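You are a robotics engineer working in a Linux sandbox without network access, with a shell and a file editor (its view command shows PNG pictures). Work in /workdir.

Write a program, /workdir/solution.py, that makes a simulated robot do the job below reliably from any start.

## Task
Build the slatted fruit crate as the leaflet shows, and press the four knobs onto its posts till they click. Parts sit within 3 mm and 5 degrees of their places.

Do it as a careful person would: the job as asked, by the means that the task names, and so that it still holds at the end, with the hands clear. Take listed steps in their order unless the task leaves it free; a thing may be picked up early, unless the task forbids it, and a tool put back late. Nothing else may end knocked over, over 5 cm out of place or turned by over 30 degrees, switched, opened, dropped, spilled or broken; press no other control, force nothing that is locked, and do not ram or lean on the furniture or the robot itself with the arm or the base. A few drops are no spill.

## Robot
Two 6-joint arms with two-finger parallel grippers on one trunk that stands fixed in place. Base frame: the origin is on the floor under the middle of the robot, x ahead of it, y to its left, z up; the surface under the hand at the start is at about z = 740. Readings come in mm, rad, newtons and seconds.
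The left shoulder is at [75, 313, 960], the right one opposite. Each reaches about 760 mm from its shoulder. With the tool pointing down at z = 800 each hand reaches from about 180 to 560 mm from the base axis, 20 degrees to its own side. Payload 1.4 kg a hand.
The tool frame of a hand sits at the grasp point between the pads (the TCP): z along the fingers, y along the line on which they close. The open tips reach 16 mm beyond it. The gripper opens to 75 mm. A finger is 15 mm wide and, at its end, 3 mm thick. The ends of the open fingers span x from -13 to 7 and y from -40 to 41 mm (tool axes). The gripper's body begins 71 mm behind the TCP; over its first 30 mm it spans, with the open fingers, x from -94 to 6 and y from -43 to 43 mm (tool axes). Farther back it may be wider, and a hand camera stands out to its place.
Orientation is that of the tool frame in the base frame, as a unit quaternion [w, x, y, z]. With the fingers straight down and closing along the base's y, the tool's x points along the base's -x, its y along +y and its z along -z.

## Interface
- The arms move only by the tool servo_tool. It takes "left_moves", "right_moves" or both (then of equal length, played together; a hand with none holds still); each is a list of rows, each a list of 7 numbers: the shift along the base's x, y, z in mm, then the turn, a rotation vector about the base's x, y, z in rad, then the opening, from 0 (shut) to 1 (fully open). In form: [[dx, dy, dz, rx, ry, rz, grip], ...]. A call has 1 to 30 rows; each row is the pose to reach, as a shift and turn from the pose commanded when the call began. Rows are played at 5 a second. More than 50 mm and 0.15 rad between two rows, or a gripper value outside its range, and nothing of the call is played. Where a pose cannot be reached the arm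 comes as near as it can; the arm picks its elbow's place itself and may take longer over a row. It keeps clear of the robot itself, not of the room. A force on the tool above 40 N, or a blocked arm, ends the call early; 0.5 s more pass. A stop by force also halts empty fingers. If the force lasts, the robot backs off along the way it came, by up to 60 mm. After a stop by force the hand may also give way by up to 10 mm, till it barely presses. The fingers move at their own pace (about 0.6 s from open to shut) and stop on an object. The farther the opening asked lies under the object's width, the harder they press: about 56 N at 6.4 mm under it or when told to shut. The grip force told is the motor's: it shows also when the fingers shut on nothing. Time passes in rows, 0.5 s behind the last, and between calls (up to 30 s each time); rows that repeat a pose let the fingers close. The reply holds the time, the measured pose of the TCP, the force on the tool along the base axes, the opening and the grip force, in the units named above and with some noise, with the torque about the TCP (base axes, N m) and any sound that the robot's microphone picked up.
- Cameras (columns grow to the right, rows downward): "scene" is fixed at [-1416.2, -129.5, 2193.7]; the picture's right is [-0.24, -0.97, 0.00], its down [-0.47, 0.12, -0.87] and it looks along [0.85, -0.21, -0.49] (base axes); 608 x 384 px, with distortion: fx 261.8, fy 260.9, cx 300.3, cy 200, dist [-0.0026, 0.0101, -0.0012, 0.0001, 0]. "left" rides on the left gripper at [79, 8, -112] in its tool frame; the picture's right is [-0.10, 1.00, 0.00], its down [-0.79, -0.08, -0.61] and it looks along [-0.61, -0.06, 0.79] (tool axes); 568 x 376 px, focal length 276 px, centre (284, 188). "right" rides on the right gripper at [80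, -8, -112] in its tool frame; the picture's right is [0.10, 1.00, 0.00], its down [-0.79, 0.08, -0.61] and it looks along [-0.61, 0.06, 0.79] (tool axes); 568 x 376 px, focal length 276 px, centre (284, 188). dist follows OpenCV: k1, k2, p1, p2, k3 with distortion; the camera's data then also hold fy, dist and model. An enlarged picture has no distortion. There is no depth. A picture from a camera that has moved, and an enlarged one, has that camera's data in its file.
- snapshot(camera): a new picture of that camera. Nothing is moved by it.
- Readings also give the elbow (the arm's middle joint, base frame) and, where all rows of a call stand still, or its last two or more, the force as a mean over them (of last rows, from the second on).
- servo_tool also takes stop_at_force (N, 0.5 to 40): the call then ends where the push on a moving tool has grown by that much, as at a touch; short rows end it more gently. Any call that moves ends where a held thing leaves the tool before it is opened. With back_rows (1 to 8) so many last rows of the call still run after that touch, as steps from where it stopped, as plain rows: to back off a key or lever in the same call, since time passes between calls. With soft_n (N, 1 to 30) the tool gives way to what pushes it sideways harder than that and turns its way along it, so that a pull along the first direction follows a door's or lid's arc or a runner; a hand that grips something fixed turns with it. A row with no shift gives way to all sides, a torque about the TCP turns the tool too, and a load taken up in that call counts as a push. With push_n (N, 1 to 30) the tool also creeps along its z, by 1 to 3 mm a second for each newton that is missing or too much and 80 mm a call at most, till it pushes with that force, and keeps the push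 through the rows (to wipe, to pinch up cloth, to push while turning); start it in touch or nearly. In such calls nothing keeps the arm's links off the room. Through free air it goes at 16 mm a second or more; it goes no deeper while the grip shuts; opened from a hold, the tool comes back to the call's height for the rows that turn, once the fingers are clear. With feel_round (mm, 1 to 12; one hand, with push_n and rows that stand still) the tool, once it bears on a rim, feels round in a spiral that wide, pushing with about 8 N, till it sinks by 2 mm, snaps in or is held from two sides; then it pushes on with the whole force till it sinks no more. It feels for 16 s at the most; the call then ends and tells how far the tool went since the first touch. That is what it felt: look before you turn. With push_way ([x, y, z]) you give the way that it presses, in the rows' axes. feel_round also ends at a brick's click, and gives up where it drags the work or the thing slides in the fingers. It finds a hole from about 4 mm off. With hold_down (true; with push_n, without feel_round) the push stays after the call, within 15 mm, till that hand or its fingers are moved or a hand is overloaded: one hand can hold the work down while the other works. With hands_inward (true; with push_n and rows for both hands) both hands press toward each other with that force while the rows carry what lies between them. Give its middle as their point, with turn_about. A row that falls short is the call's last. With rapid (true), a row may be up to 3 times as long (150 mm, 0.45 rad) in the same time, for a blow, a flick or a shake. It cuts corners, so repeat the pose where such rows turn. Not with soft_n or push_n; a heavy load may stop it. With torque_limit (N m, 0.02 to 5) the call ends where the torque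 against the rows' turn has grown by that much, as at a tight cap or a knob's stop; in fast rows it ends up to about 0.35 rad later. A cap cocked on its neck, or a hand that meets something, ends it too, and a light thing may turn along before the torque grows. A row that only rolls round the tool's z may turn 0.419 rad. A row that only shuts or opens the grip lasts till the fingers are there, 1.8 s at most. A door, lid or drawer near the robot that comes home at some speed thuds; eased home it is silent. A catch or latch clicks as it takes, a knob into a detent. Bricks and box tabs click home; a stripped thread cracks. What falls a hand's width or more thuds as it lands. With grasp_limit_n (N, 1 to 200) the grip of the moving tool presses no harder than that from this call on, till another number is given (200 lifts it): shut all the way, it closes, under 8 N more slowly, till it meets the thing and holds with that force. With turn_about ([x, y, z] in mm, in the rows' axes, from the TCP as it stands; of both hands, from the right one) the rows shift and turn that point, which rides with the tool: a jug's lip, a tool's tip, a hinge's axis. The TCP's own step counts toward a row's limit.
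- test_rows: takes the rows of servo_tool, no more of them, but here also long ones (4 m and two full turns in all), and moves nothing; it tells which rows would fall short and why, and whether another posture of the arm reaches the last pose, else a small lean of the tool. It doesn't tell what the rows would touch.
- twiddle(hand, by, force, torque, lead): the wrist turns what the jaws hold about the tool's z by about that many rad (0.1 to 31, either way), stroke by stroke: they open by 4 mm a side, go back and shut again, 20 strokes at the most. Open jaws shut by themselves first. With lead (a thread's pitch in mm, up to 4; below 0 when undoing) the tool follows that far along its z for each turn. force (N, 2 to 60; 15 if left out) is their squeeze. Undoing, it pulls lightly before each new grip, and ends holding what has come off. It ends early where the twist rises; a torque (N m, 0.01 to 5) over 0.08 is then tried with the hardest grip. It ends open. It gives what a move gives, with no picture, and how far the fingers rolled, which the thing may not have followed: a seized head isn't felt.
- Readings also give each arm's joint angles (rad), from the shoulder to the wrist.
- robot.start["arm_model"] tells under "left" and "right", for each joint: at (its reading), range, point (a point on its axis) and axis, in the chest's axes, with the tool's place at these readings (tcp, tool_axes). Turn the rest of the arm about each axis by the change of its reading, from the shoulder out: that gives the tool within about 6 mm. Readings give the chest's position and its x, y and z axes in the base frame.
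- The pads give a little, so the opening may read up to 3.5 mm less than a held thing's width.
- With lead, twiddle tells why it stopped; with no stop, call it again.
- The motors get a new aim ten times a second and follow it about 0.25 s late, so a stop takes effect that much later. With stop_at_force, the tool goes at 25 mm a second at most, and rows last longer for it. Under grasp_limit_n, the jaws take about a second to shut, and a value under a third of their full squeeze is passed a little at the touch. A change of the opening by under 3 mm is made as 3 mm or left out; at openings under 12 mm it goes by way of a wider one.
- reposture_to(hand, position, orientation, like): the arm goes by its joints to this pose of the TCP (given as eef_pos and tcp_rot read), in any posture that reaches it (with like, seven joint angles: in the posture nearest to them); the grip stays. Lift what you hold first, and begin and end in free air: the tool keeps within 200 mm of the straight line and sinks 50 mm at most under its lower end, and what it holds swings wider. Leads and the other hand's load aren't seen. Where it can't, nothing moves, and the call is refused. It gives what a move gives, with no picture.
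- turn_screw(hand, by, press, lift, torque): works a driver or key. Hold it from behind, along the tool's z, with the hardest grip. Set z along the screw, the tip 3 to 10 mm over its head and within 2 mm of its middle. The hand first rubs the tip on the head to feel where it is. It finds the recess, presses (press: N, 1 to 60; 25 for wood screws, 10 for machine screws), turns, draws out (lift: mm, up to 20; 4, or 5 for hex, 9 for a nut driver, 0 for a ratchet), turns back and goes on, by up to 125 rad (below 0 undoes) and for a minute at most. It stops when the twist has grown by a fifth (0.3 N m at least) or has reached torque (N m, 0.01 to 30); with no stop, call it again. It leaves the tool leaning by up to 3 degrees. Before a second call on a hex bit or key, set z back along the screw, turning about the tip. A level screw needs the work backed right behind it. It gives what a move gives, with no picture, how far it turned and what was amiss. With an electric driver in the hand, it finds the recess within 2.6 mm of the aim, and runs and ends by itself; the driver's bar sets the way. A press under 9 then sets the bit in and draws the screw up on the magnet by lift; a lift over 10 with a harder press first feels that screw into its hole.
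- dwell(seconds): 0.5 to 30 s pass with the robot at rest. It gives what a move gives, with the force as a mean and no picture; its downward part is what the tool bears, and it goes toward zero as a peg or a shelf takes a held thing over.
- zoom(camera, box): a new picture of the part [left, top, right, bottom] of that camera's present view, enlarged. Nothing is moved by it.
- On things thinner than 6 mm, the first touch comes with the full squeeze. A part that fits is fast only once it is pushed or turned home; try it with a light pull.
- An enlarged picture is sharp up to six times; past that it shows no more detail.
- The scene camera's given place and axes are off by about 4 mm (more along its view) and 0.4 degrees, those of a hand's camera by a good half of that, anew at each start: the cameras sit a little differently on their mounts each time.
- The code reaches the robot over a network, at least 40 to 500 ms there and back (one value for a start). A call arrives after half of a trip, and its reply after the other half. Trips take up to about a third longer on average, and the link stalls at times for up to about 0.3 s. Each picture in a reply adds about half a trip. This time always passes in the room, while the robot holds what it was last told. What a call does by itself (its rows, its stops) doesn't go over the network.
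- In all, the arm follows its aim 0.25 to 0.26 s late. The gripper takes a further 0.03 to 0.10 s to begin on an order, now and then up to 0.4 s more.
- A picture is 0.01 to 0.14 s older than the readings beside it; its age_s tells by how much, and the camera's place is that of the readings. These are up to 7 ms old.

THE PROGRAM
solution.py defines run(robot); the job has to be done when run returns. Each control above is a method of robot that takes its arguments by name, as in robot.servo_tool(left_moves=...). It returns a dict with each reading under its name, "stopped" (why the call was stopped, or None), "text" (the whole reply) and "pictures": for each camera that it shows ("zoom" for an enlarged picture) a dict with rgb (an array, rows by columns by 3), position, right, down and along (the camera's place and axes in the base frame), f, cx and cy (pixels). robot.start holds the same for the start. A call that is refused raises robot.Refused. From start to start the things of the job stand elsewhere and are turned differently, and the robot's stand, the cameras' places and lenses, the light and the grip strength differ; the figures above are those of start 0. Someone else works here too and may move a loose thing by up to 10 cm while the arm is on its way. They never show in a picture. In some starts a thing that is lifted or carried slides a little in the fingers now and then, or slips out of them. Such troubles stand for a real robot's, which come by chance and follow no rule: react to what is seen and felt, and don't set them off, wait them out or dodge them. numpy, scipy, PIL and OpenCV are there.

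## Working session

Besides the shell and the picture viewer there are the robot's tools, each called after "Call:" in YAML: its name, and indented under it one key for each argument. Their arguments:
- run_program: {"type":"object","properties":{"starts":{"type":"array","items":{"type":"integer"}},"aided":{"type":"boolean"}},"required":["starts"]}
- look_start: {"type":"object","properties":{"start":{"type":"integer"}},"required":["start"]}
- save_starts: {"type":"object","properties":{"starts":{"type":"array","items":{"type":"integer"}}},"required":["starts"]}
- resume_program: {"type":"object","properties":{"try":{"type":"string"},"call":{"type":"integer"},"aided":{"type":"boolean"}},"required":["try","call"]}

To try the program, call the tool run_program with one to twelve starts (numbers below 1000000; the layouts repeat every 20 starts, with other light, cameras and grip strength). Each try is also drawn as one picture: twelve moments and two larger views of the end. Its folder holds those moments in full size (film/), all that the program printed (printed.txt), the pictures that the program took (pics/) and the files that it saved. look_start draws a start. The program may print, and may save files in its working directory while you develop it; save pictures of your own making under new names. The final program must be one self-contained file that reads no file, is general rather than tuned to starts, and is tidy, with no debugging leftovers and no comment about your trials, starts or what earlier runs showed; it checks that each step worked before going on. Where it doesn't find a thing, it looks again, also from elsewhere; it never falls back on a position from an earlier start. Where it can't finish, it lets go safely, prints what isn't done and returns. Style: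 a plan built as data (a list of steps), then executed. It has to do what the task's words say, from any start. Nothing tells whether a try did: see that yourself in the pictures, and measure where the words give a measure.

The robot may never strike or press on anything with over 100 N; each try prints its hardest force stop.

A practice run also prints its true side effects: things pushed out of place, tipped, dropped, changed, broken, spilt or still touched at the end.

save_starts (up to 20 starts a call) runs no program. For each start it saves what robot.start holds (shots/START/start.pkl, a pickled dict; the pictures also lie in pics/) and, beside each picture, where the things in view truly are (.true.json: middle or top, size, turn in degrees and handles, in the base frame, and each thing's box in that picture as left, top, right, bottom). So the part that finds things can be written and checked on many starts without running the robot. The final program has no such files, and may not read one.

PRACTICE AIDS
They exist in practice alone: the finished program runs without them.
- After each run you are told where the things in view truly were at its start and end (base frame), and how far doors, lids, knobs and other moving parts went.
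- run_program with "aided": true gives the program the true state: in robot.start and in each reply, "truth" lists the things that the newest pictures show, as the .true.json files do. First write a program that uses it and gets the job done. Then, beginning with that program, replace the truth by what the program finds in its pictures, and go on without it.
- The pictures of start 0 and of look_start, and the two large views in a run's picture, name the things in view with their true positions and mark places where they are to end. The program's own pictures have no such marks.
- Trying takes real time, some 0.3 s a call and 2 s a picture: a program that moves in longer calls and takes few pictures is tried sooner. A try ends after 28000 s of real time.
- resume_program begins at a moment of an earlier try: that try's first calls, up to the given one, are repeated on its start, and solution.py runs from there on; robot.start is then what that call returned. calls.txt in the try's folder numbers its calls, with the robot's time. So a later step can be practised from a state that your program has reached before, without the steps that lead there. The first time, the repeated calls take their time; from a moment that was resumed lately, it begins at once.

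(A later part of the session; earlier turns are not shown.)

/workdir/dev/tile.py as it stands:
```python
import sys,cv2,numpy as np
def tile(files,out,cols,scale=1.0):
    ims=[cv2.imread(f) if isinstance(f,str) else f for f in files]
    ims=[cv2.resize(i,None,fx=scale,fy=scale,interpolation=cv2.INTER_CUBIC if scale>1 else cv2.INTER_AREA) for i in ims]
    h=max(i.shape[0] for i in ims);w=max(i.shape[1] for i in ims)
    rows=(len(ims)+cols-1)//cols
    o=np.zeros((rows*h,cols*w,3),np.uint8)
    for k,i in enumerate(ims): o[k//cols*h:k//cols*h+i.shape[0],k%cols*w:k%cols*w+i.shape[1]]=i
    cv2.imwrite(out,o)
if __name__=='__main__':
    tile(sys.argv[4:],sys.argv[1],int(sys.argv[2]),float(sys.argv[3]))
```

View /workdir/dev/t.png

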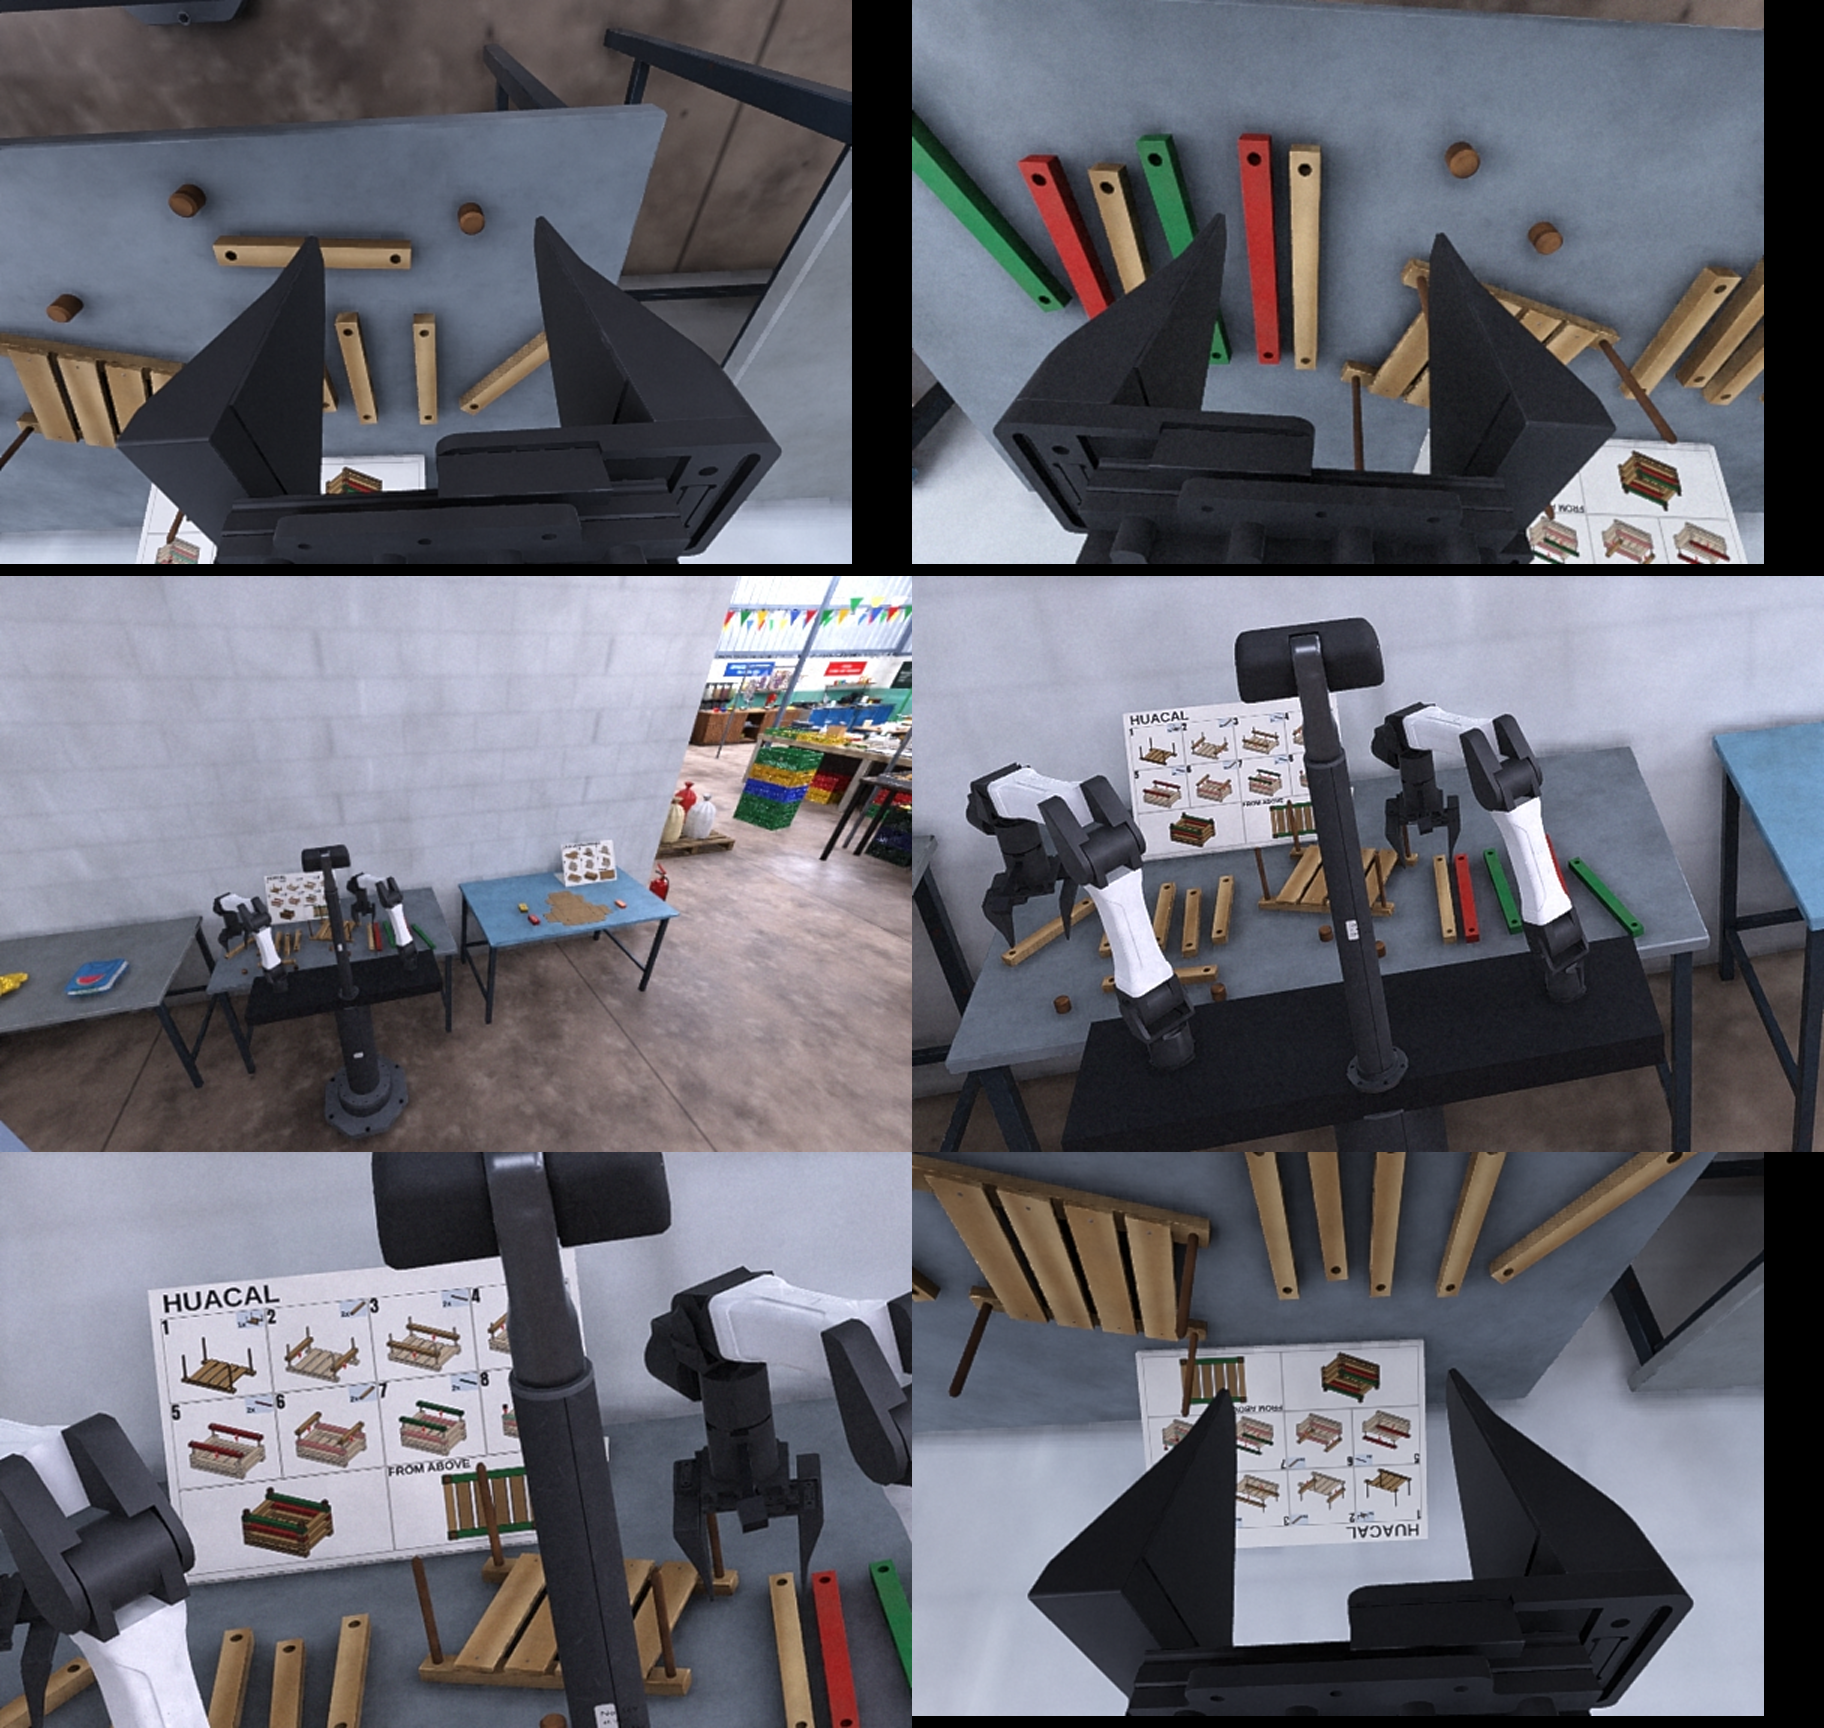

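View /workdir/runs/003_start0/film.png

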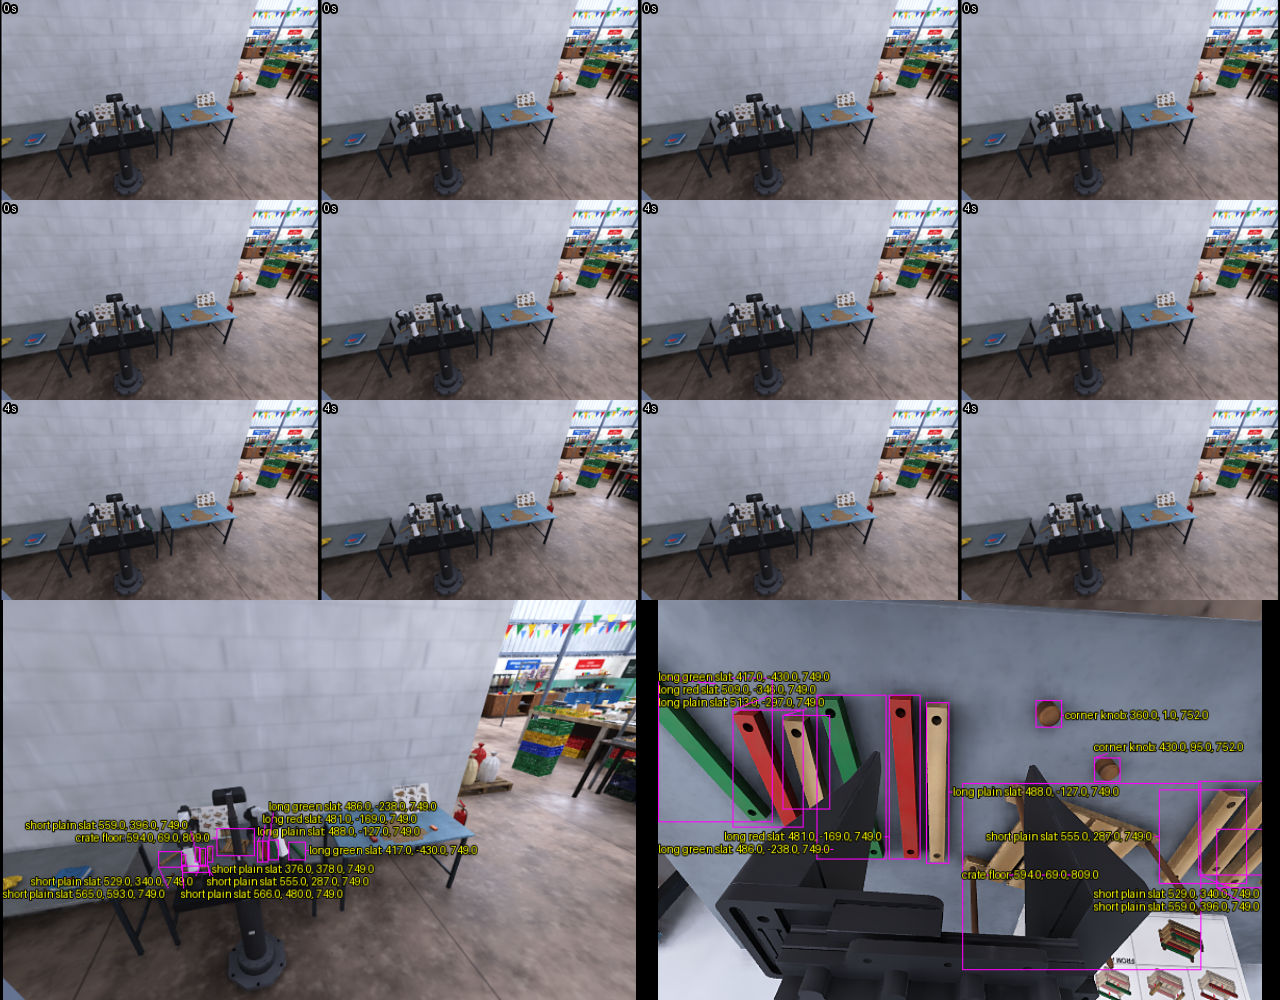

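```bash
cd /workdir; cat > dev/kin.py <<'E'
import numpy as np, pickle
from scipy.spatial.transform import Rotation as Rot
from scipy.optimize import least_squares
def rv(v): return Rot.from_rotvec(v).as_matrix()
class Kin:
    def __init__(s,start,h):
        m=start['arm_model'][h]; s.m=m
        s.idx=[0,1,3,4,5,6]
        s.at=np.array(m['at'])[s.idx]; s.rng=np.array(m['range'])[s.idx]
        C=np.array(start['chest axes']).T; c=np.array(start['chest position'])
        s.pt=np.array(m['point'])[s.idx]@C.T+c; s.ax=np.array(m['axis'])[s.idx]@C.T
        s.ax/=np.linalg.norm(s.ax,axis=1)[:,None]
        s.p=C@np.array(m['tcp'])+c; s.R=C@np.array(m['tool_axes']).T
        s.R=Rot.from_matrix(s.R).as_matrix()
    def fk(s,q):
        R=np.eye(3);t=np.zeros(3)
        for i in range(6):
            Ri=rv(s.ax[i]*(q[i]-s.at[i])); t=t+R@(s.pt[i]-Ri@s.pt[i]); R=R@Ri
        return R@s.p+t,R@s.R
    def ik(s,p,R,q0=None):
        q0=s.at if q0 is None else q0
        def f(q):
            a,B=s.fk(q); return np.r_[a-p,200*Rot.from_matrix(B@R.T).as_rotvec()]
        r=least_squares(f,np.clip(q0,s.rng[:,0]+1e-3,s.rng[:,1]-1e-3),bounds=(s.rng[:,0],s.rng[:,1]),max_nfev=40)
        return r.x,np.linalg.norm(r.fun)
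DOWN=np.diag([-1.,1,-1])
def tool(yaw,tilt=0): return rv([0,0,yaw])@rv([0,-tilt,0])@DOWN
if __name__=='__main__':
    np.set_printoptions(precision=2,suppress=True,linewidth=200)
    d=pickle.load(open('shots/0/start.pkl','rb'))
    for h in ['left','right']:
        k=Kin(d,h); print(k.fk(k.at), k.fk(np.zeros(6)))
    k=Kin(d,'right')
    print(k.fk(np.array([0,0,np.pi/2,np.pi/2,np.pi/2,0])))
    for z in [750,800,900,950,1050]:
      for tilt in [-.4,0,.3,.5,.8,1.2]:
        ok=[r for r in range(100,800,10) if k.ik(np.array([60+r,-300,z]),tool(0,tilt),np.array([0,.5,1.5,1.,1.57,0]))[1]<1]
        print(z,tilt,ok[:1],ok[-1:])
    for s in range(20):
        d=pickle.load(open(f'shots/{s}/start.pkl','rb')); print(d['arm_model']['left']['point'][0],d['chest position'],d['scene'] if 'scene' in d else d['pictures']['scene']['position'],d['pictures']['left']['f'],d['pictures']['right']['f'],d['pictures']['left']['rgb'].shape, list(d['pictures']['left'].keys())[7:])
E
python3 dev/kin.py
cat > solution.py <<'E'
import numpy as np, pickle
from scipy.spatial.transform import Rotation as Rot
def rv(v): return Rot.from_rotvec(v).as_matrix()
DOWN=np.diag([-1.,1,-1])
def tool(yaw,tilt=0): return rv([0,0,yaw])@rv([0,-tilt,0])@DOWN
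def pose(r,h):
    q=r[h+'_tcp_rot']; return np.array(r[h+'_eef_pos']),Rot.from_quat([*q[1:],q[0]]).as_matrix()
def run(robot):
    st={'r':robot.start}
    def go(h,p,R,g=1):
        p0,R0=pose(st['r'],h); d=np.array(p)-p0; w=Rot.from_matrix(R@R0.T).as_rotvec()
        n=int(max(np.linalg.norm(d)/35,np.linalg.norm(w)/0.1))+1
        st['r']=robot.servo_tool(**{h+'_moves':[[*(d*t),*(w*t),g] for t in np.linspace(1/n,1,n)]})
    go('left',[480,280,1080],tool(0,1.15))
    robot.zoom(camera='left',box=[120,0,450,218])
E
```

```text
(array([233.4, 489.7, 991.4]), array([[-1.  , -0.  , -0.  ],
       [-0.  ,  1.  ,  0.01],
       [ 0.  ,  0.01, -1.  ]])) (array([  63.81,  133.54, 1542.87]), array([[ 1.,  0., -0.],
       [-0., -0., -1.],
       [-0.,  1., -0.]]))
(array([ 317.4, -103.5,  970.2]), array([[-1.  , -0.  ,  0.  ],
       [-0.  ,  1.  ,  0.01],
       [-0.  ,  0.01, -1.  ]])) (array([  64.  , -133.77, 1542.73]), array([[ 1., -0.,  0.],
       [-0.,  0.,  1.],
       [-0., -1.,  0.]]))
(array([ 280.93, -300.09, 1043.56]), array([[-1.,  0., -0.],
       [ 0.,  1., -0.],
       [ 0., -0., -1.]]))
750 -0.4 [100] [390]
750 0 [100] [490]
750 0.3 [130] [560]
750 0.5 [180] [610]
750 0.8 [250] [670]
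750 1.2 [410] [730]
800 -0.4 [100] [380]
800 0 [100] [480]
800 0.3 [100] [560]
800 0.5 [140] [600]
800 0.8 [240] [670]
800 1.2 [350] [740]
900 -0.4 [100] [310]
900 0 [100] [450]
900 0.3 [100] [530]
900 0.5 [100] [580]
900 0.8 [120] [660]
900 1.2 [280] [740]
950 -0.4 [100] [230]
950 0 [100] [410]
950 0.3 [100] [510]
950 0.5 [100] [560]
950 0.8 [100] [640]
950 1.2 [140] [730]
1050 -0.4 [] []
1050 0 [] []
1050 0.3 [110] [430]
1050 0.5 [100] [500]
1050 0.8 [100] [590]
1050 1.2 [110] [690]
[60.0, 300.0, -40.9] [-0.1, -0.1, 959.9] [-1416.2  -129.5  2193.7] 275.8 275.8 (376, 568, 3) ['age_s', 'rgb']
[60.0, 300.0, -40.9] [-0.2, -0.1, 960.0] [  22.6    2.9 1489.9] 275.8 275.8 (376, 568, 3) ['age_s', 'rgb']
[60.0, 300.0, -40.9] [-0.0, 0.1, 960.0] [  23.8   -5.7 1491.4] 275.8 275.8 (376, 568, 3) ['age_s', 'rgb']
[60.0, 300.0, -40.9] [0.0, -0.1, 960.1] [  15.6  -14.6 1484.7] 275.8 275.8 (376, 568, 3) ['age_s', 'rgb']
[60.0, 300.0, -40.9] [-0.0, -0.1, 960.1] [  25.2    4.  1492.8] 275.8 275.8 (376, 568, 3) ['age_s', 'rgb']
[60.0, 300.0, -40.9] [0.1, 0.1, 960.1] [  25.    -8.9 1493.1] 275.8 275.8 (376, 568, 3) ['age_s', 'rgb']
[60.0, 300.0, -40.9] [0.0, 0.1, 960.1] [-2005.7   960.3  2329. ] 275.8 275.8 (376, 568, 3) ['age_s', 'rgb']
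[60.0, 300.0, -40.9] [0.2, 0.0, 959.9] [-2457.5  1227.2  2185.1] 275.8 275.8 (376, 568, 3) ['age_s', 'rgb']
[60.0, 300.0, -40.9] [-0.1, -0.0, 959.9] [  21.2   -3.9 1485.5] 275.8 275.8 (376, 568, 3) ['age_s', 'rgb']
[60.0, 300.0, -40.9] [-0.0, -0.0, 960.1] [-777.6  682.7 1952.6] 275.8 275.8 (376, 568, 3) ['age_s', 'rgb']
[60.0, 300.0, -40.9] [-0.0, 0.1, 960.0] [-1347.8   881.7  1859.8] 275.8 275.8 (376, 568, 3) ['age_s', 'rgb']
[60.0, 300.0, -40.9] [0.2, -0.1, 960.0] [-350.7 1541.1 1840.9] 275.8 275.8 (376, 568, 3) ['age_s', 'rgb']
[60.0, 300.0, -40.9] [0.1, 0.1, 960.1] [  20.2    0.8 1487.4] 275.8 275.8 (376, 568, 3) ['age_s', 'rgb']
[60.0, 300.0, -40.9] [-0.1, -0.0, 959.9] [-913.7  993.3 2261.2] 275.8 275.8 (376, 568, 3) ['age_s', 'rgb']
[60.0, 300.0, -40.9] [0.1, -0.1, 960.2] [-934.7  184.7 1741.3] 275.8 275.8 (376, 568, 3) ['age_s', 'rgb']
[60.0, 300.0, -40.9] [-0.0, 0.1, 960.1] [-1704.9  -537.1  1988.2] 275.8 275.8 (376, 568, 3) ['age_s', 'rgb']
[60.0, 300.0, -40.9] [-0.1, -0.0, 960.0] [-1409.6  1320.5  2067.6] 275.8 275.8 (376, 568, 3) ['age_s', 'rgb']
[60.0, 300.0, -40.9] [-0.0, 0.1, 959.9] [  15.8  -10.9 1484.3] 275.8 275.8 (376, 568, 3) ['age_s', 'rgb']
[60.0, 300.0, -40.9] [-0.1, 0.1, 959.8] [  21.6   -4.5 1488.6] 275.8 275.8 (376, 568, 3) ['age_s', 'rgb']
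[60.0, 300.0, -40.9] [-0.1, -0.1, 960.0] [  23.2   -4.  1490.5] 275.8 275.8 (376, 568, 3) ['age_s', 'rgb']
```

Call:
run_program:
  starts: [0,1,2,3,4,5,6,7,20,41,1002,77773]

```text
start 0: the program ran to its end; ended at 4 s after 2 calls; force stops 0; side effects: none; picture: runs/004_start0/film.png
truly, at the start (base frame, mm): crate floor middle [594.0, 69.0, 809.0], turned -109.0 degrees; short plain slat middle [376.0, 378.0, 749.0], turned -95.0 degrees; short plain slat middle [555.0, 287.0, 749.0], turned 0.0 degrees; long plain slat middle [513.0, -297.0, 749.0], turned -1.0 degrees; long plain slat middle [488.0, -127.0, 749.0], turned 0.0 degrees; short plain slat middle [529.0, 340.0, 749.0], turned 3.0 degrees; short plain slat middle [559.0, 396.0, 749.0], turned 0.0 degrees; long red slat middle [481.0, -169.0, 749.0], turned 0.0 degrees; long red slat middle [509.0, -346.0, 749.0], turned 2.0 degrees; short plain slat middle [566.0, 480.0, 749.0], turned -1.0 degrees; short plain slat middle [565.0, 593.0, 749.0], turned 140.0 degrees; long green slat middle [417.0, -430.0, 749.0], turned -162.0 degrees; long green slat middle [486.0, -238.0, 749.0], turned 5.0 degrees; corner knob middle [360.0, 1.0, 752.0], turned 163.0 degrees; corner knob middle [313.0, 275.0, 752.0], turned -84.0 degrees; corner knob middle [430.0, 95.0, 752.0], turned 60.0 degrees
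truly, at the end (base frame, mm): crate floor middle [594.0, 69.0, 809.0], turned -109.0 degrees; short plain slat middle [376.0, 378.0, 749.0], turned -95.0 degrees; short plain slat middle [555.0, 287.0, 749.0], turned 0.0 degrees; long plain slat middle [513.0, -297.0, 749.0], turned -1.0 degrees; long plain slat middle [488.0, -127.0, 749.0], turned 0.0 degrees; short plain slat middle [529.0, 340.0, 749.0], turned 3.0 degrees; short plain slat middle [559.0, 396.0, 749.0], turned 0.0 degrees; long red slat middle [481.0, -169.0, 749.0], turned 0.0 degrees; long red slat middle [509.0, -346.0, 749.0], turned 2.0 degrees; short plain slat middle [566.0, 480.0, 749.0], turned -1.0 degrees; short plain slat middle [565.0, 593.0, 749.0], turned 140.0 degrees; long green slat middle [417.0, -430.0, 749.0], turned -162.0 degrees; long green slat middle [486.0, -238.0, 749.0], turned 5.0 degrees; corner knob middle [360.0, 1.0, 752.0], turned 163.0 degrees; corner knob middle [313.0, 275.0, 752.0], turned -84.0 degrees; corner knob middle [430.0, 95.0, 752.0], turned 60.0 degrees

start 1: the program ran to its end; ended at 3 s after 2 calls; force stops 0; side effects: none; picture: runs/004_start1/film.png
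truly, at the start (base frame, mm): crate floor middle [560.0, -30.0, 809.0], turned 89.0 degrees; short plain slat middle [555.0, 130.0, 749.0], turned 0.0 degrees; short plain slat middle [516.0, 173.0, 749.0], turned 1.0 degrees; long plain slat middle [610.0, -393.0, 749.0], turned 3.0 degrees; long plain slat middle [542.0, -226.0, 749.0], turned 6.0 degrees; short plain slat middle [569.0, 243.0, 749.0], turned -5.0 degrees; short plain slat middle [540.0, 300.0, 749.0], turned 4.0 degrees; long red slat middle [543.0, -290.0, 749.0], turned 2.0 degrees; long red slat middle [524.0, -456.0, 749.0], turned -2.0 degrees; short plain slat middle [450.0, 480.0, 749.0], turned -174.0 degrees; short plain slat middle [637.0, 412.0, 749.0], turned -9.0 degrees; long green slat middle [534.0, -559.0, 749.0], turned 153.0 degrees; long green slat middle [520.0, -338.0, 749.0], turned 0.0 degrees; corner knob middle [369.0, 87.0, 752.0], turned 78.0 degrees; corner knob middle [360.0, -7.0, 752.0], turned 10.0 degrees; corner knob middle [385.0, 215.0, 752.0], turned -14.0 degrees
truly, at the end (base frame, mm): crate floor middle [560.0, -30.0, 809.0], turned 89.0 degrees; short plain slat middle [555.0, 130.0, 749.0], turned 0.0 degrees; short plain slat middle [516.0, 173.0, 749.0], turned 1.0 degrees; long plain slat middle [610.0, -393.0, 749.0], turned 3.0 degrees; long plain slat middle [542.0, -226.0, 749.0], turned 6.0 degrees; short plain slat middle [569.0, 243.0, 749.0], turned -5.0 degrees; short plain slat middle [540.0, 300.0, 749.0], turned 4.0 degrees; long red slat middle [543.0, -290.0, 749.0], turned 2.0 degrees; long red slat middle [524.0, -456.0, 749.0], turned -2.0 degrees; short plain slat middle [450.0, 480.0, 749.0], turned -174.0 degrees; short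 plain slat middle [637.0, 412.0, 749.0], turned -9.0 degrees; long green slat middle [534.0, -559.0, 749.0], turned 153.0 degrees; long green slat middle [520.0, -338.0, 749.0], turned 0.0 degrees; corner knob middle [369.0, 87.0, 752.0], turned 78.0 degrees; corner knob middle [360.0, -7.0, 752.0], turned 10.0 degrees; corner knob middle [385.0, 215.0, 752.0], turned -14.0 degrees

start 2: the program ran to its end; ended at 4 s after 2 calls; force stops 0; side effects: none; picture: runs/004_start2/film.png
truly, at the start (base frame, mm): crate floor middle [471.0, -201.0, 809.0], turned -174.0 degrees; short plain slat middle [439.0, -42.0, 749.0], turned 173.0 degrees; short plain slat middle [505.0, 59.0, 749.0], turned -24.0 degrees; long plain slat middle [435.0, -500.0, 749.0], turned 1.0 degrees; long plain slat middle [477.0, -334.0, 749.0], turned 1.0 degrees; short plain slat middle [513.0, 140.0, 749.0], turned -2.0 degrees; short plain slat middle [511.0, 199.0, 749.0], turned -1.0 degrees; long red slat middle [397.0, -393.0, 749.0], turned -177.0 degrees; long red slat middle [481.0, -547.0, 749.0], turned -1.0 degrees; short plain slat middle [486.0, 248.0, 749.0], turned 3.0 degrees; short plain slat middle [386.0, 385.0, 749.0], turned 128.0 degrees; long green slat middle [456.0, -639.0, 749.0], turned 176.0 degrees; long green slat middle [477.0, -452.0, 749.0], turned -3.0 degrees; corner knob middle [354.0, 160.0, 752.0], turned -4.0 degrees; corner knob middle [363.0, 70.0, 752.0], turned 107.0 degrees; corner knob middle [311.0, -5.0, 752.0], turned 132.0 degrees
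truly, at the end (base frame, mm): crate floor middle [471.0, -201.0, 809.0], turned -174.0 degrees; short plain slat middle [439.0, -42.0, 749.0], turned 173.0 degrees; short plain slat middle [505.0, 59.0, 749.0], turned -24.0 degrees; long plain slat middle [435.0, -500.0, 749.0], turned 1.0 degrees; long plain slat middle [477.0, -334.0, 749.0], turned 1.0 degrees; short plain slat middle [513.0, 140.0, 749.0], turned -2.0 degrees; short plain slat middle [511.0, 199.0, 749.0], turned -1.0 degrees; long red slat middle [397.0, -393.0, 749.0], turned -177.0 degrees; long red slat middle [481.0, -547.0, 749.0], turned -1.0 degrees; short plain slat middle [486.0, 248.0, 749.0], turned 3.0 degrees; short plain slat middle [386.0, 385.0, 749.0], turned 128.0 degrees; long green slat middle [456.0, -639.0, 749.0], turned 176.0 degrees; long green slat middle [477.0, -452.0, 749.0], turned -3.0 degrees; corner knob middle [354.0, 160.0, 752.0], turned -4.0 degrees; corner knob middle [363.0, 70.0, 752.0], turned 107.0 degrees; corner knob middle [311.0, -5.0, 752.0], turned 132.0 degrees

start 3: the program ran to its end; ended at 3 s after 2 calls; force stops 0; side effects: none; picture: runs/004_start3/film.png
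truly, at the start (base frame, mm): crate floor middle [437.0, -171.0, 809.0], turned 10.0 degrees; short plain slat middle [329.0, 8.0, 749.0], turned -13.0 degrees; short plain slat middle [410.0, 71.0, 749.0], turned 0.0 degrees; long plain slat middle [494.0, -500.0, 749.0], turned -180.0 degrees; long plain slat middle [498.0, -339.0, 749.0], turned 10.0 degrees; short plain slat middle [333.0, 136.0, 749.0], turned -4.0 degrees; short plain slat middle [338.0, 198.0, 749.0], turned -1.0 degrees; long red slat middle [210.0, -293.0, 749.0], turned -99.0 degrees; long red slat middle [352.0, -562.0, 749.0], turned -10.0 degrees; short plain slat middle [435.0, 252.0, 749.0], turned -1.0 degrees; short plain slat middle [286.0, 363.0, 749.0], turned -27.0 degrees; long green slat middle [334.0, -680.0, 749.0], turned -9.0 degrees; long green slat middle [495.0, -431.0, 749.0], turned -170.0 degrees; corner knob middle [251.0, -110.0, 752.0], turned 97.0 degrees; corner knob middle [278.0, 73.0, 752.0], turned 3.0 degrees; corner knob middle [490.0, 401.0, 752.0], turned 83.0 degrees
truly, at the end (base frame, mm): crate floor middle [437.0, -171.0, 809.0], turned 10.0 degrees; short plain slat middle [329.0, 8.0, 749.0], turned -13.0 degrees; short plain slat middle [410.0, 71.0, 749.0], turned 0.0 degrees; long plain slat middle [494.0, -500.0, 749.0], turned -180.0 degrees; long plain slat middle [498.0, -339.0, 749.0], turned 10.0 degrees; short plain slat middle [333.0, 136.0, 749.0], turned -4.0 degrees; short plain slat middle [338.0, 198.0, 749.0], turned -1.0 degrees; long red slat middle [210.0, -293.0, 749.0], turned -99.0 degrees; long red slat middle [352.0, -562.0, 749.0], turned -10.0 degrees; short plain slat middle [435.0, 252.0, 749.0], turned -1.0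 degrees; short plain slat middle [286.0, 363.0, 749.0], turned -27.0 degrees; long green slat middle [334.0, -680.0, 749.0], turned -9.0 degrees; long green slat middle [495.0, -431.0, 749.0], turned -170.0 degrees; corner knob middle [251.0, -110.0, 752.0], turned 97.0 degrees; corner knob middle [278.0, 73.0, 752.0], turned 3.0 degrees; corner knob middle [490.0, 401.0, 752.0], turned 83.0 degrees

start 4: the program ran to its end; ended at 3 s after 2 calls; force stops 0; side effects: none; picture: runs/004_start4/film.png
truly, at the start (base frame, mm): crate floor middle [530.0, 2.0, 809.0], turned -92.0 degrees; short plain slat middle [530.0, 181.0, 749.0], turned -2.0 degrees; short plain slat middle [552.0, 239.0, 749.0], turned 2.0 degrees; long plain slat middle [625.0, -285.0, 749.0], turned 0.0 degrees; long plain slat middle [602.0, -163.0, 749.0], turned 180.0 degrees; short plain slat middle [555.0, 288.0, 749.0], turned 0.0 degrees; short plain slat middle [566.0, 349.0, 749.0], turned -4.0 degrees; long red slat middle [500.0, -229.0, 749.0], turned 6.0 degrees; long red slat middle [461.0, -354.0, 749.0], turned -13.0 degrees; short plain slat middle [549.0, 411.0, 749.0], turned -5.0 degrees; short plain slat middle [423.0, 546.0, 749.0], turned 20.0 degrees; long green slat middle [578.0, -429.0, 749.0], turned -2.0 degrees; long green slat middle [469.0, -515.0, 749.0], turned -180.0 degrees; corner knob middle [409.0, 309.0, 752.0], turned 157.0 degrees; corner knob middle [408.0, 405.0, 752.0], turned -129.0 degrees; corner knob middle [349.0, 16.0, 752.0], turned 179.0 degrees
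truly, at the end (base frame, mm): crate floor middle [530.0, 2.0, 809.0], turned -92.0 degrees; short plain slat middle [530.0, 181.0, 749.0], turned -2.0 degrees; short plain slat middle [552.0, 239.0, 749.0], turned 2.0 degrees; long plain slat middle [625.0, -285.0, 749.0], turned 0.0 degrees; long plain slat middle [602.0, -163.0, 749.0], turned 180.0 degrees; short plain slat middle [555.0, 288.0, 749.0], turned 0.0 degrees; short plain slat middle [566.0, 349.0, 749.0], turned -4.0 degrees; long red slat middle [500.0, -229.0, 749.0], turned 6.0 degrees; long red slat middle [461.0, -354.0, 749.0], turned -13.0 degrees; short plain slat middle [549.0, 411.0, 749.0], turned -5.0 degrees; short plain slat middle [423.0, 546.0, 749.0], turned 20.0 degrees; long green slat middle [578.0, -429.0, 749.0], turned -2.0 degrees; long green slat middle [469.0, -515.0, 749.0], turned -180.0 degrees; corner knob middle [409.0, 309.0, 752.0], turned 157.0 degrees; corner knob middle [408.0, 405.0, 752.0], turned -129.0 degrees; corner knob middle [349.0, 16.0, 752.0], turned 179.0 degrees

start 5: the program ran to its end; ended at 3 s after 2 calls; force stops 0; side effects: none; picture: runs/004_start5/film.png
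truly, at the start (base frame, mm): crate floor middle [603.0, -78.0, 809.0], turned -7.0 degrees; short plain slat middle [396.0, -81.0, 749.0], turned -65.0 degrees; short plain slat middle [476.0, 128.0, 749.0], turned 5.0 degrees; long plain slat middle [514.0, -440.0, 749.0], turned -3.0 degrees; long plain slat middle [588.0, -269.0, 749.0], turned -10.0 degrees; short plain slat middle [604.0, 469.0, 749.0], turned -8.0 degrees; short plain slat middle [558.0, 287.0, 749.0], turned 176.0 degrees; long red slat middle [628.0, -635.0, 749.0], turned 14.0 degrees; long red slat middle [534.0, -495.0, 749.0], turned 1.0 degrees; short plain slat middle [586.0, 212.0, 749.0], turned -10.0 degrees; short plain slat middle [439.0, 355.0, 749.0], turned -179.0 degrees; long green slat middle [507.0, -552.0, 749.0], turned -2.0 degrees; long green slat middle [501.0, -344.0, 749.0], turned -4.0 degrees; corner knob middle [366.0, -266.0, 752.0], turned -161.0 degrees; corner knob middle [684.0, 81.0, 752.0], turned -107.0 degrees; corner knob middle [422.0, 42.0, 752.0], turned -143.0 degrees
truly, at the end (base frame, mm): crate floor middle [603.0, -78.0, 809.0], turned -7.0 degrees; short plain slat middle [396.0, -81.0, 749.0], turned -65.0 degrees; short plain slat middle [476.0, 128.0, 749.0], turned 5.0 degrees; long plain slat middle [514.0, -440.0, 749.0], turned -3.0 degrees; long plain slat middle [588.0, -269.0, 749.0], turned -10.0 degrees; short plain slat middle [604.0, 469.0, 749.0], turned -8.0 degrees; short plain slat middle [558.0, 287.0, 749.0], turned 176.0 degrees; long red slat middle [628.0, -635.0, 749.0], turned 14.0 degrees; long red slat middle [534.0, -495.0, 749.0], turned 1.0 degrees; short plain slat middle [586.0, 212.0, 749.0], turned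 -10.0 degrees; short plain slat middle [439.0, 355.0, 749.0], turned -179.0 degrees; long green slat middle [507.0, -552.0, 749.0], turned -2.0 degrees; long green slat middle [501.0, -344.0, 749.0], turned -4.0 degrees; corner knob middle [366.0, -266.0, 752.0], turned -161.0 degrees; corner knob middle [684.0, 81.0, 752.0], turned -107.0 degrees; corner knob middle [422.0, 42.0, 752.0], turned -143.0 degrees

start 6: the program ran to its end; ended at 3 s after 2 calls; force stops 0; side effects: none; picture: runs/004_start6/film.png
truly, at the start (base frame, mm): crate floor middle [560.0, 10.0, 809.0], turned -81.0 degrees; short plain slat middle [574.0, 188.0, 749.0], turned 3.0 degrees; short plain slat middle [541.0, 241.0, 749.0], turned 3.0 degrees; long plain slat middle [533.0, -346.0, 749.0], turned 1.0 degrees; long plain slat middle [494.0, -192.0, 749.0], turned -1.0 degrees; short plain slat middle [523.0, 301.0, 749.0], turned -1.0 degrees; short plain slat middle [555.0, 342.0, 749.0], turned 0.0 degrees; long red slat middle [520.0, -234.0, 749.0], turned 0.0 degrees; long red slat middle [516.0, -412.0, 749.0], turned 0.0 degrees; short plain slat middle [625.0, 395.0, 749.0], turned 4.0 degrees; short plain slat middle [586.0, 524.0, 749.0], turned 51.0 degrees; long green slat middle [506.0, -502.0, 749.0], turned -11.0 degrees; long green slat middle [551.0, -283.0, 749.0], turned 1.0 degrees; corner knob middle [343.0, 83.0, 752.0], turned -28.0 degrees; corner knob middle [364.0, -12.0, 752.0], turned 97.0 degrees; corner knob middle [376.0, 356.0, 752.0], turned -175.0 degrees
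truly, at the end (base frame, mm): crate floor middle [560.0, 10.0, 809.0], turned -81.0 degrees; short plain slat middle [574.0, 188.0, 749.0], turned 3.0 degrees; short plain slat middle [541.0, 241.0, 749.0], turned 3.0 degrees; long plain slat middle [533.0, -346.0, 749.0], turned 1.0 degrees; long plain slat middle [494.0, -192.0, 749.0], turned -1.0 degrees; short plain slat middle [523.0, 301.0, 749.0], turned -1.0 degrees; short plain slat middle [555.0, 342.0, 749.0], turned 0.0 degrees; long red slat middle [520.0, -234.0, 749.0], turned 0.0 degrees; long red slat middle [516.0, -412.0, 749.0], turned 0.0 degrees; short plain slat middle [625.0, 395.0, 749.0], turned 4.0 degrees; short plain slat middle [586.0, 524.0, 749.0], turned 51.0 degrees; long green slat middle [506.0, -502.0, 749.0], turned -11.0 degrees; long green slat middle [551.0, -283.0, 749.0], turned 1.0 degrees; corner knob middle [343.0, 83.0, 752.0], turned -28.0 degrees; corner knob middle [364.0, -12.0, 752.0], turned 97.0 degrees; corner knob middle [376.0, 356.0, 752.0], turned -175.0 degrees

start 7: the program ran to its end; ended at 4 s after 2 calls; force stops 0; side effects: none; picture: runs/004_start7/film.png
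truly, at the start (base frame, mm): crate floor middle [477.0, -198.0, 809.0], turned 176.0 degrees; short plain slat middle [526.0, -6.0, 749.0], turned 174.0 degrees; short plain slat middle [544.0, 67.0, 749.0], turned -8.0 degrees; long plain slat middle [483.0, -496.0, 749.0], turned -3.0 degrees; long plain slat middle [447.0, -336.0, 749.0], turned -2.0 degrees; short plain slat middle [579.0, 137.0, 749.0], turned -8.0 degrees; short plain slat middle [548.0, 192.0, 749.0], turned 1.0 degrees; long red slat middle [528.0, -391.0, 749.0], turned 0.0 degrees; long red slat middle [470.0, -546.0, 749.0], turned 0.0 degrees; short plain slat middle [546.0, 243.0, 749.0], turned 1.0 degrees; short plain slat middle [415.0, 316.0, 749.0], turned 1.0 degrees; long green slat middle [569.0, -610.0, 749.0], turned -177.0 degrees; long green slat middle [488.0, -439.0, 749.0], turned 2.0 degrees; corner knob middle [331.0, 236.0, 752.0], turned -100.0 degrees; corner knob middle [639.0, 372.0, 752.0], turned -49.0 degrees; corner knob middle [405.0, 84.0, 752.0], turned -11.0 degrees
truly, at the end (base frame, mm): crate floor middle [477.0, -198.0, 809.0], turned 176.0 degrees; short plain slat middle [526.0, -6.0, 749.0], turned 174.0 degrees; short plain slat middle [544.0, 67.0, 749.0], turned -8.0 degrees; long plain slat middle [483.0, -496.0, 749.0], turned -3.0 degrees; long plain slat middle [447.0, -336.0, 749.0], turned -2.0 degrees; short plain slat middle [579.0, 137.0, 749.0], turned -8.0 degrees; short plain slat middle [548.0, 192.0, 749.0], turned 1.0 degrees; long red slat middle [528.0, -391.0, 749.0], turned 0.0 degrees; long red slat middle [470.0, -546.0, 749.0], turned 0.0 degrees; short plain slat middle [546.0, 243.0, 749.0], turned 1.0 degrees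; short plain slat middle [415.0, 316.0, 749.0], turned 1.0 degrees; long green slat middle [569.0, -610.0, 749.0], turned -177.0 degrees; long green slat middle [488.0, -439.0, 749.0], turned 2.0 degrees; corner knob middle [331.0, 236.0, 752.0], turned -100.0 degrees; corner knob middle [639.0, 372.0, 752.0], turned -49.0 degrees; corner knob middle [405.0, 84.0, 752.0], turned -11.0 degrees

start 20: the program ran to its end; ended at 3 s after 2 calls; force stops 0; side effects: none; picture: runs/004_start20/film.png
truly, at the start (base frame, mm): crate floor middle [594.0, 69.0, 809.0], turned -109.0 degrees; short plain slat middle [376.0, 378.0, 749.0], turned -95.0 degrees; short plain slat middle [555.0, 287.0, 749.0], turned 0.0 degrees; long plain slat middle [513.0, -297.0, 749.0], turned -1.0 degrees; long plain slat middle [488.0, -127.0, 749.0], turned 0.0 degrees; short plain slat middle [529.0, 340.0, 749.0], turned 3.0 degrees; short plain slat middle [559.0, 396.0, 749.0], turned 0.0 degrees; long red slat middle [481.0, -169.0, 749.0], turned 0.0 degrees; long red slat middle [509.0, -346.0, 749.0], turned 2.0 degrees; short plain slat middle [566.0, 480.0, 749.0], turned -1.0 degrees; short plain slat middle [565.0, 593.0, 749.0], turned 140.0 degrees; long green slat middle [417.0, -430.0, 749.0], turned -162.0 degrees; long green slat middle [486.0, -238.0, 749.0], turned 5.0 degrees; corner knob middle [360.0, 1.0, 752.0], turned 163.0 degrees; corner knob middle [313.0, 275.0, 752.0], turned -84.0 degrees; corner knob middle [430.0, 95.0, 752.0], turned 60.0 degrees
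truly, at the end (base frame, mm): crate floor middle [594.0, 69.0, 809.0], turned -109.0 degrees; short plain slat middle [376.0, 378.0, 749.0], turned -95.0 degrees; short plain slat middle [555.0, 287.0, 749.0], turned 0.0 degrees; long plain slat middle [513.0, -297.0, 749.0], turned -1.0 degrees; long plain slat middle [488.0, -127.0, 749.0], turned 0.0 degrees; short plain slat middle [529.0, 340.0, 749.0], turned 3.0 degrees; short plain slat middle [559.0, 396.0, 749.0], turned 0.0 degrees; long red slat middle [481.0, -169.0, 749.0], turned 0.0 degrees; long red slat middle [509.0, -346.0, 749.0], turned 2.0 degrees; short plain slat middle [566.0, 480.0, 749.0], turned -1.0 degrees; short plain slat middle [565.0, 593.0, 749.0], turned 140.0 degrees; long green slat middle [417.0, -430.0, 749.0], turned -162.0 degrees; long green slat middle [486.0, -238.0, 749.0], turned 5.0 degrees; corner knob middle [360.0, 1.0, 752.0], turned 163.0 degrees; corner knob middle [313.0, 275.0, 752.0], turned -84.0 degrees; corner knob middle [430.0, 95.0, 752.0], turned 60.0 degrees

start 41: the program ran to its end; ended at 3 s after 2 calls; force stops 0; side effects: none; picture: runs/004_start41/film.png
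truly, at the start (base frame, mm): crate floor middle [560.0, -30.0, 809.0], turned 89.0 degrees; short plain slat middle [555.0, 130.0, 749.0], turned 0.0 degrees; short plain slat middle [516.0, 172.0, 749.0], turned 1.0 degrees; long plain slat middle [609.0, -393.0, 749.0], turned 3.0 degrees; long plain slat middle [542.0, -226.0, 749.0], turned 6.0 degrees; short plain slat middle [569.0, 242.0, 749.0], turned -5.0 degrees; short plain slat middle [541.0, 300.0, 749.0], turned 4.0 degrees; long red slat middle [543.0, -290.0, 749.0], turned 2.0 degrees; long red slat middle [524.0, -456.0, 749.0], turned -2.0 degrees; short plain slat middle [450.0, 480.0, 749.0], turned -174.0 degrees; short plain slat middle [637.0, 411.0, 749.0], turned -9.0 degrees; long green slat middle [534.0, -560.0, 749.0], turned 153.0 degrees; long green slat middle [520.0, -338.0, 749.0], turned 0.0 degrees; corner knob middle [369.0, 87.0, 752.0], turned 78.0 degrees; corner knob middle [360.0, -7.0, 752.0], turned 10.0 degrees; corner knob middle [385.0, 215.0, 752.0], turned -14.0 degrees
truly, at the end (base frame, mm): crate floor middle [560.0, -30.0, 809.0], turned 89.0 degrees; short plain slat middle [555.0, 130.0, 749.0], turned 0.0 degrees; short plain slat middle [516.0, 172.0, 749.0], turned 1.0 degrees; long plain slat middle [609.0, -393.0, 749.0], turned 3.0 degrees; long plain slat middle [542.0, -226.0, 749.0], turned 6.0 degrees; short plain slat middle [569.0, 242.0, 749.0], turned -5.0 degrees; short plain slat middle [541.0, 300.0, 749.0], turned 4.0 degrees; long red slat middle [543.0, -290.0, 749.0], turned 2.0 degrees; long red slat middle [524.0, -456.0, 749.0], turned -2.0 degrees; short plain slat middle [450.0, 480.0, 749.0], turned -174.0 degrees; short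 plain slat middle [637.0, 411.0, 749.0], turned -9.0 degrees; long green slat middle [534.0, -560.0, 749.0], turned 153.0 degrees; long green slat middle [520.0, -338.0, 749.0], turned 0.0 degrees; corner knob middle [369.0, 87.0, 752.0], turned 78.0 degrees; corner knob middle [360.0, -7.0, 752.0], turned 10.0 degrees; corner knob middle [385.0, 215.0, 752.0], turned -14.0 degrees

start 1002: the program ran to its end; ended at 3 s after 2 calls; force stops 0; side effects: none; picture: runs/004_start1002/film.png
truly, at the start (base frame, mm): crate floor middle [471.0, -201.0, 809.0], turned -174.0 degrees; short plain slat middle [439.0, -42.0, 749.0], turned 173.0 degrees; short plain slat middle [505.0, 59.0, 749.0], turned -24.0 degrees; long plain slat middle [435.0, -500.0, 749.0], turned 1.0 degrees; long plain slat middle [477.0, -334.0, 749.0], turned 1.0 degrees; short plain slat middle [513.0, 140.0, 749.0], turned -2.0 degrees; short plain slat middle [511.0, 199.0, 749.0], turned -1.0 degrees; long red slat middle [397.0, -393.0, 749.0], turned -177.0 degrees; long red slat middle [481.0, -547.0, 749.0], turned -1.0 degrees; short plain slat middle [486.0, 248.0, 749.0], turned 3.0 degrees; short plain slat middle [386.0, 385.0, 749.0], turned 128.0 degrees; long green slat middle [456.0, -639.0, 749.0], turned 176.0 degrees; long green slat middle [477.0, -452.0, 749.0], turned -3.0 degrees; corner knob middle [354.0, 160.0, 752.0], turned -4.0 degrees; corner knob middle [363.0, 70.0, 752.0], turned 107.0 degrees; corner knob middle [311.0, -5.0, 752.0], turned 132.0 degrees
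truly, at the end (base frame, mm): crate floor middle [471.0, -201.0, 809.0], turned -174.0 degrees; short plain slat middle [439.0, -42.0, 749.0], turned 173.0 degrees; short plain slat middle [505.0, 59.0, 749.0], turned -24.0 degrees; long plain slat middle [435.0, -500.0, 749.0], turned 1.0 degrees; long plain slat middle [477.0, -334.0, 749.0], turned 1.0 degrees; short plain slat middle [513.0, 140.0, 749.0], turned -2.0 degrees; short plain slat middle [511.0, 199.0, 749.0], turned -1.0 degrees; long red slat middle [397.0, -393.0, 749.0], turned -177.0 degrees; long red slat middle [481.0, -547.0, 749.0], turned -1.0 degrees; short plain slat middle [486.0, 248.0, 749.0], turned 3.0 degrees; short plain slat middle [386.0, 385.0, 749.0], turned 128.0 degrees; long green slat middle [456.0, -639.0, 749.0], turned 176.0 degrees; long green slat middle [477.0, -452.0, 749.0], turned -3.0 degrees; corner knob middle [354.0, 160.0, 752.0], turned -4.0 degrees; corner knob middle [363.0, 70.0, 752.0], turned 107.0 degrees; corner knob middle [311.0, -5.0, 752.0], turned 132.0 degrees

start 77773: the program ran to its end; ended at 3 s after 2 calls; force stops 0; side effects: none; picture: runs/004_start77773/film.png
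truly, at the start (base frame, mm): crate floor middle [514.0, -181.0, 809.0], turned -1.0 degrees; short plain slat middle [550.0, -43.0, 749.0], turned -5.0 degrees; short plain slat middle [503.0, 32.0, 749.0], turned 172.0 degrees; long plain slat middle [545.0, -537.0, 749.0], turned 4.0 degrees; long plain slat middle [547.0, -332.0, 749.0], turned -8.0 degrees; short plain slat middle [533.0, 94.0, 749.0], turned 5.0 degrees; short plain slat middle [535.0, 172.0, 749.0], turned 8.0 degrees; long red slat middle [563.0, -412.0, 749.0], turned 3.0 degrees; long red slat middle [536.0, -599.0, 749.0], turned -3.0 degrees; short plain slat middle [349.0, 249.0, 749.0], turned 83.0 degrees; short plain slat middle [624.0, 266.0, 749.0], turned -177.0 degrees; long green slat middle [533.0, -714.0, 749.0], turned 9.0 degrees; long green slat middle [517.0, -472.0, 749.0], turned 4.0 degrees; corner knob middle [351.0, -2.0, 752.0], turned -145.0 degrees; corner knob middle [409.0, 307.0, 752.0], turned 96.0 degrees; corner knob middle [629.0, 323.0, 752.0], turned 53.0 degrees
truly, at the end (base frame, mm): crate floor middle [514.0, -181.0, 809.0], turned -1.0 degrees; short plain slat middle [550.0, -43.0, 749.0], turned -5.0 degrees; short plain slat middle [503.0, 32.0, 749.0], turned 172.0 degrees; long plain slat middle [545.0, -537.0, 749.0], turned 4.0 degrees; long plain slat middle [547.0, -332.0, 749.0], turned -8.0 degrees; short plain slat middle [533.0, 94.0, 749.0], turned 5.0 degrees; short plain slat middle [535.0, 172.0, 749.0], turned 8.0 degrees; long red slat middle [563.0, -412.0, 749.0], turned 3.0 degrees; long red slat middle [536.0, -599.0, 749.0], turned -3.0 degrees; short plain slat middle [349.0, 249.0, 749.0], turned 83.0 degrees;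 short plain slat middle [624.0, 266.0, 749.0], turned -177.0 degrees; long green slat middle [533.0, -714.0, 749.0], turned 9.0 degrees; long green slat middle [517.0, -472.0, 749.0], turned 4.0 degrees; corner knob middle [351.0, -2.0, 752.0], turned -145.0 degrees; corner knob middle [409.0, 307.0, 752.0], turned 96.0 degrees; corner knob middle [629.0, 323.0, 752.0], turned 53.0 degrees
```

```bash
cd /workdir; python3 - <<'E'
import sys;sys.path.insert(0,'dev')
from tile import tile
import cv2
tile([cv2.imread(f'runs/004_start{s}/pics/002_zoom.png')[::-1,::-1].copy() for s in [0,1,2,3,4,5,6,7,20,41,1002,77773]],'dev/t.png',3,1.0)
E
```

```text
(no output)
```

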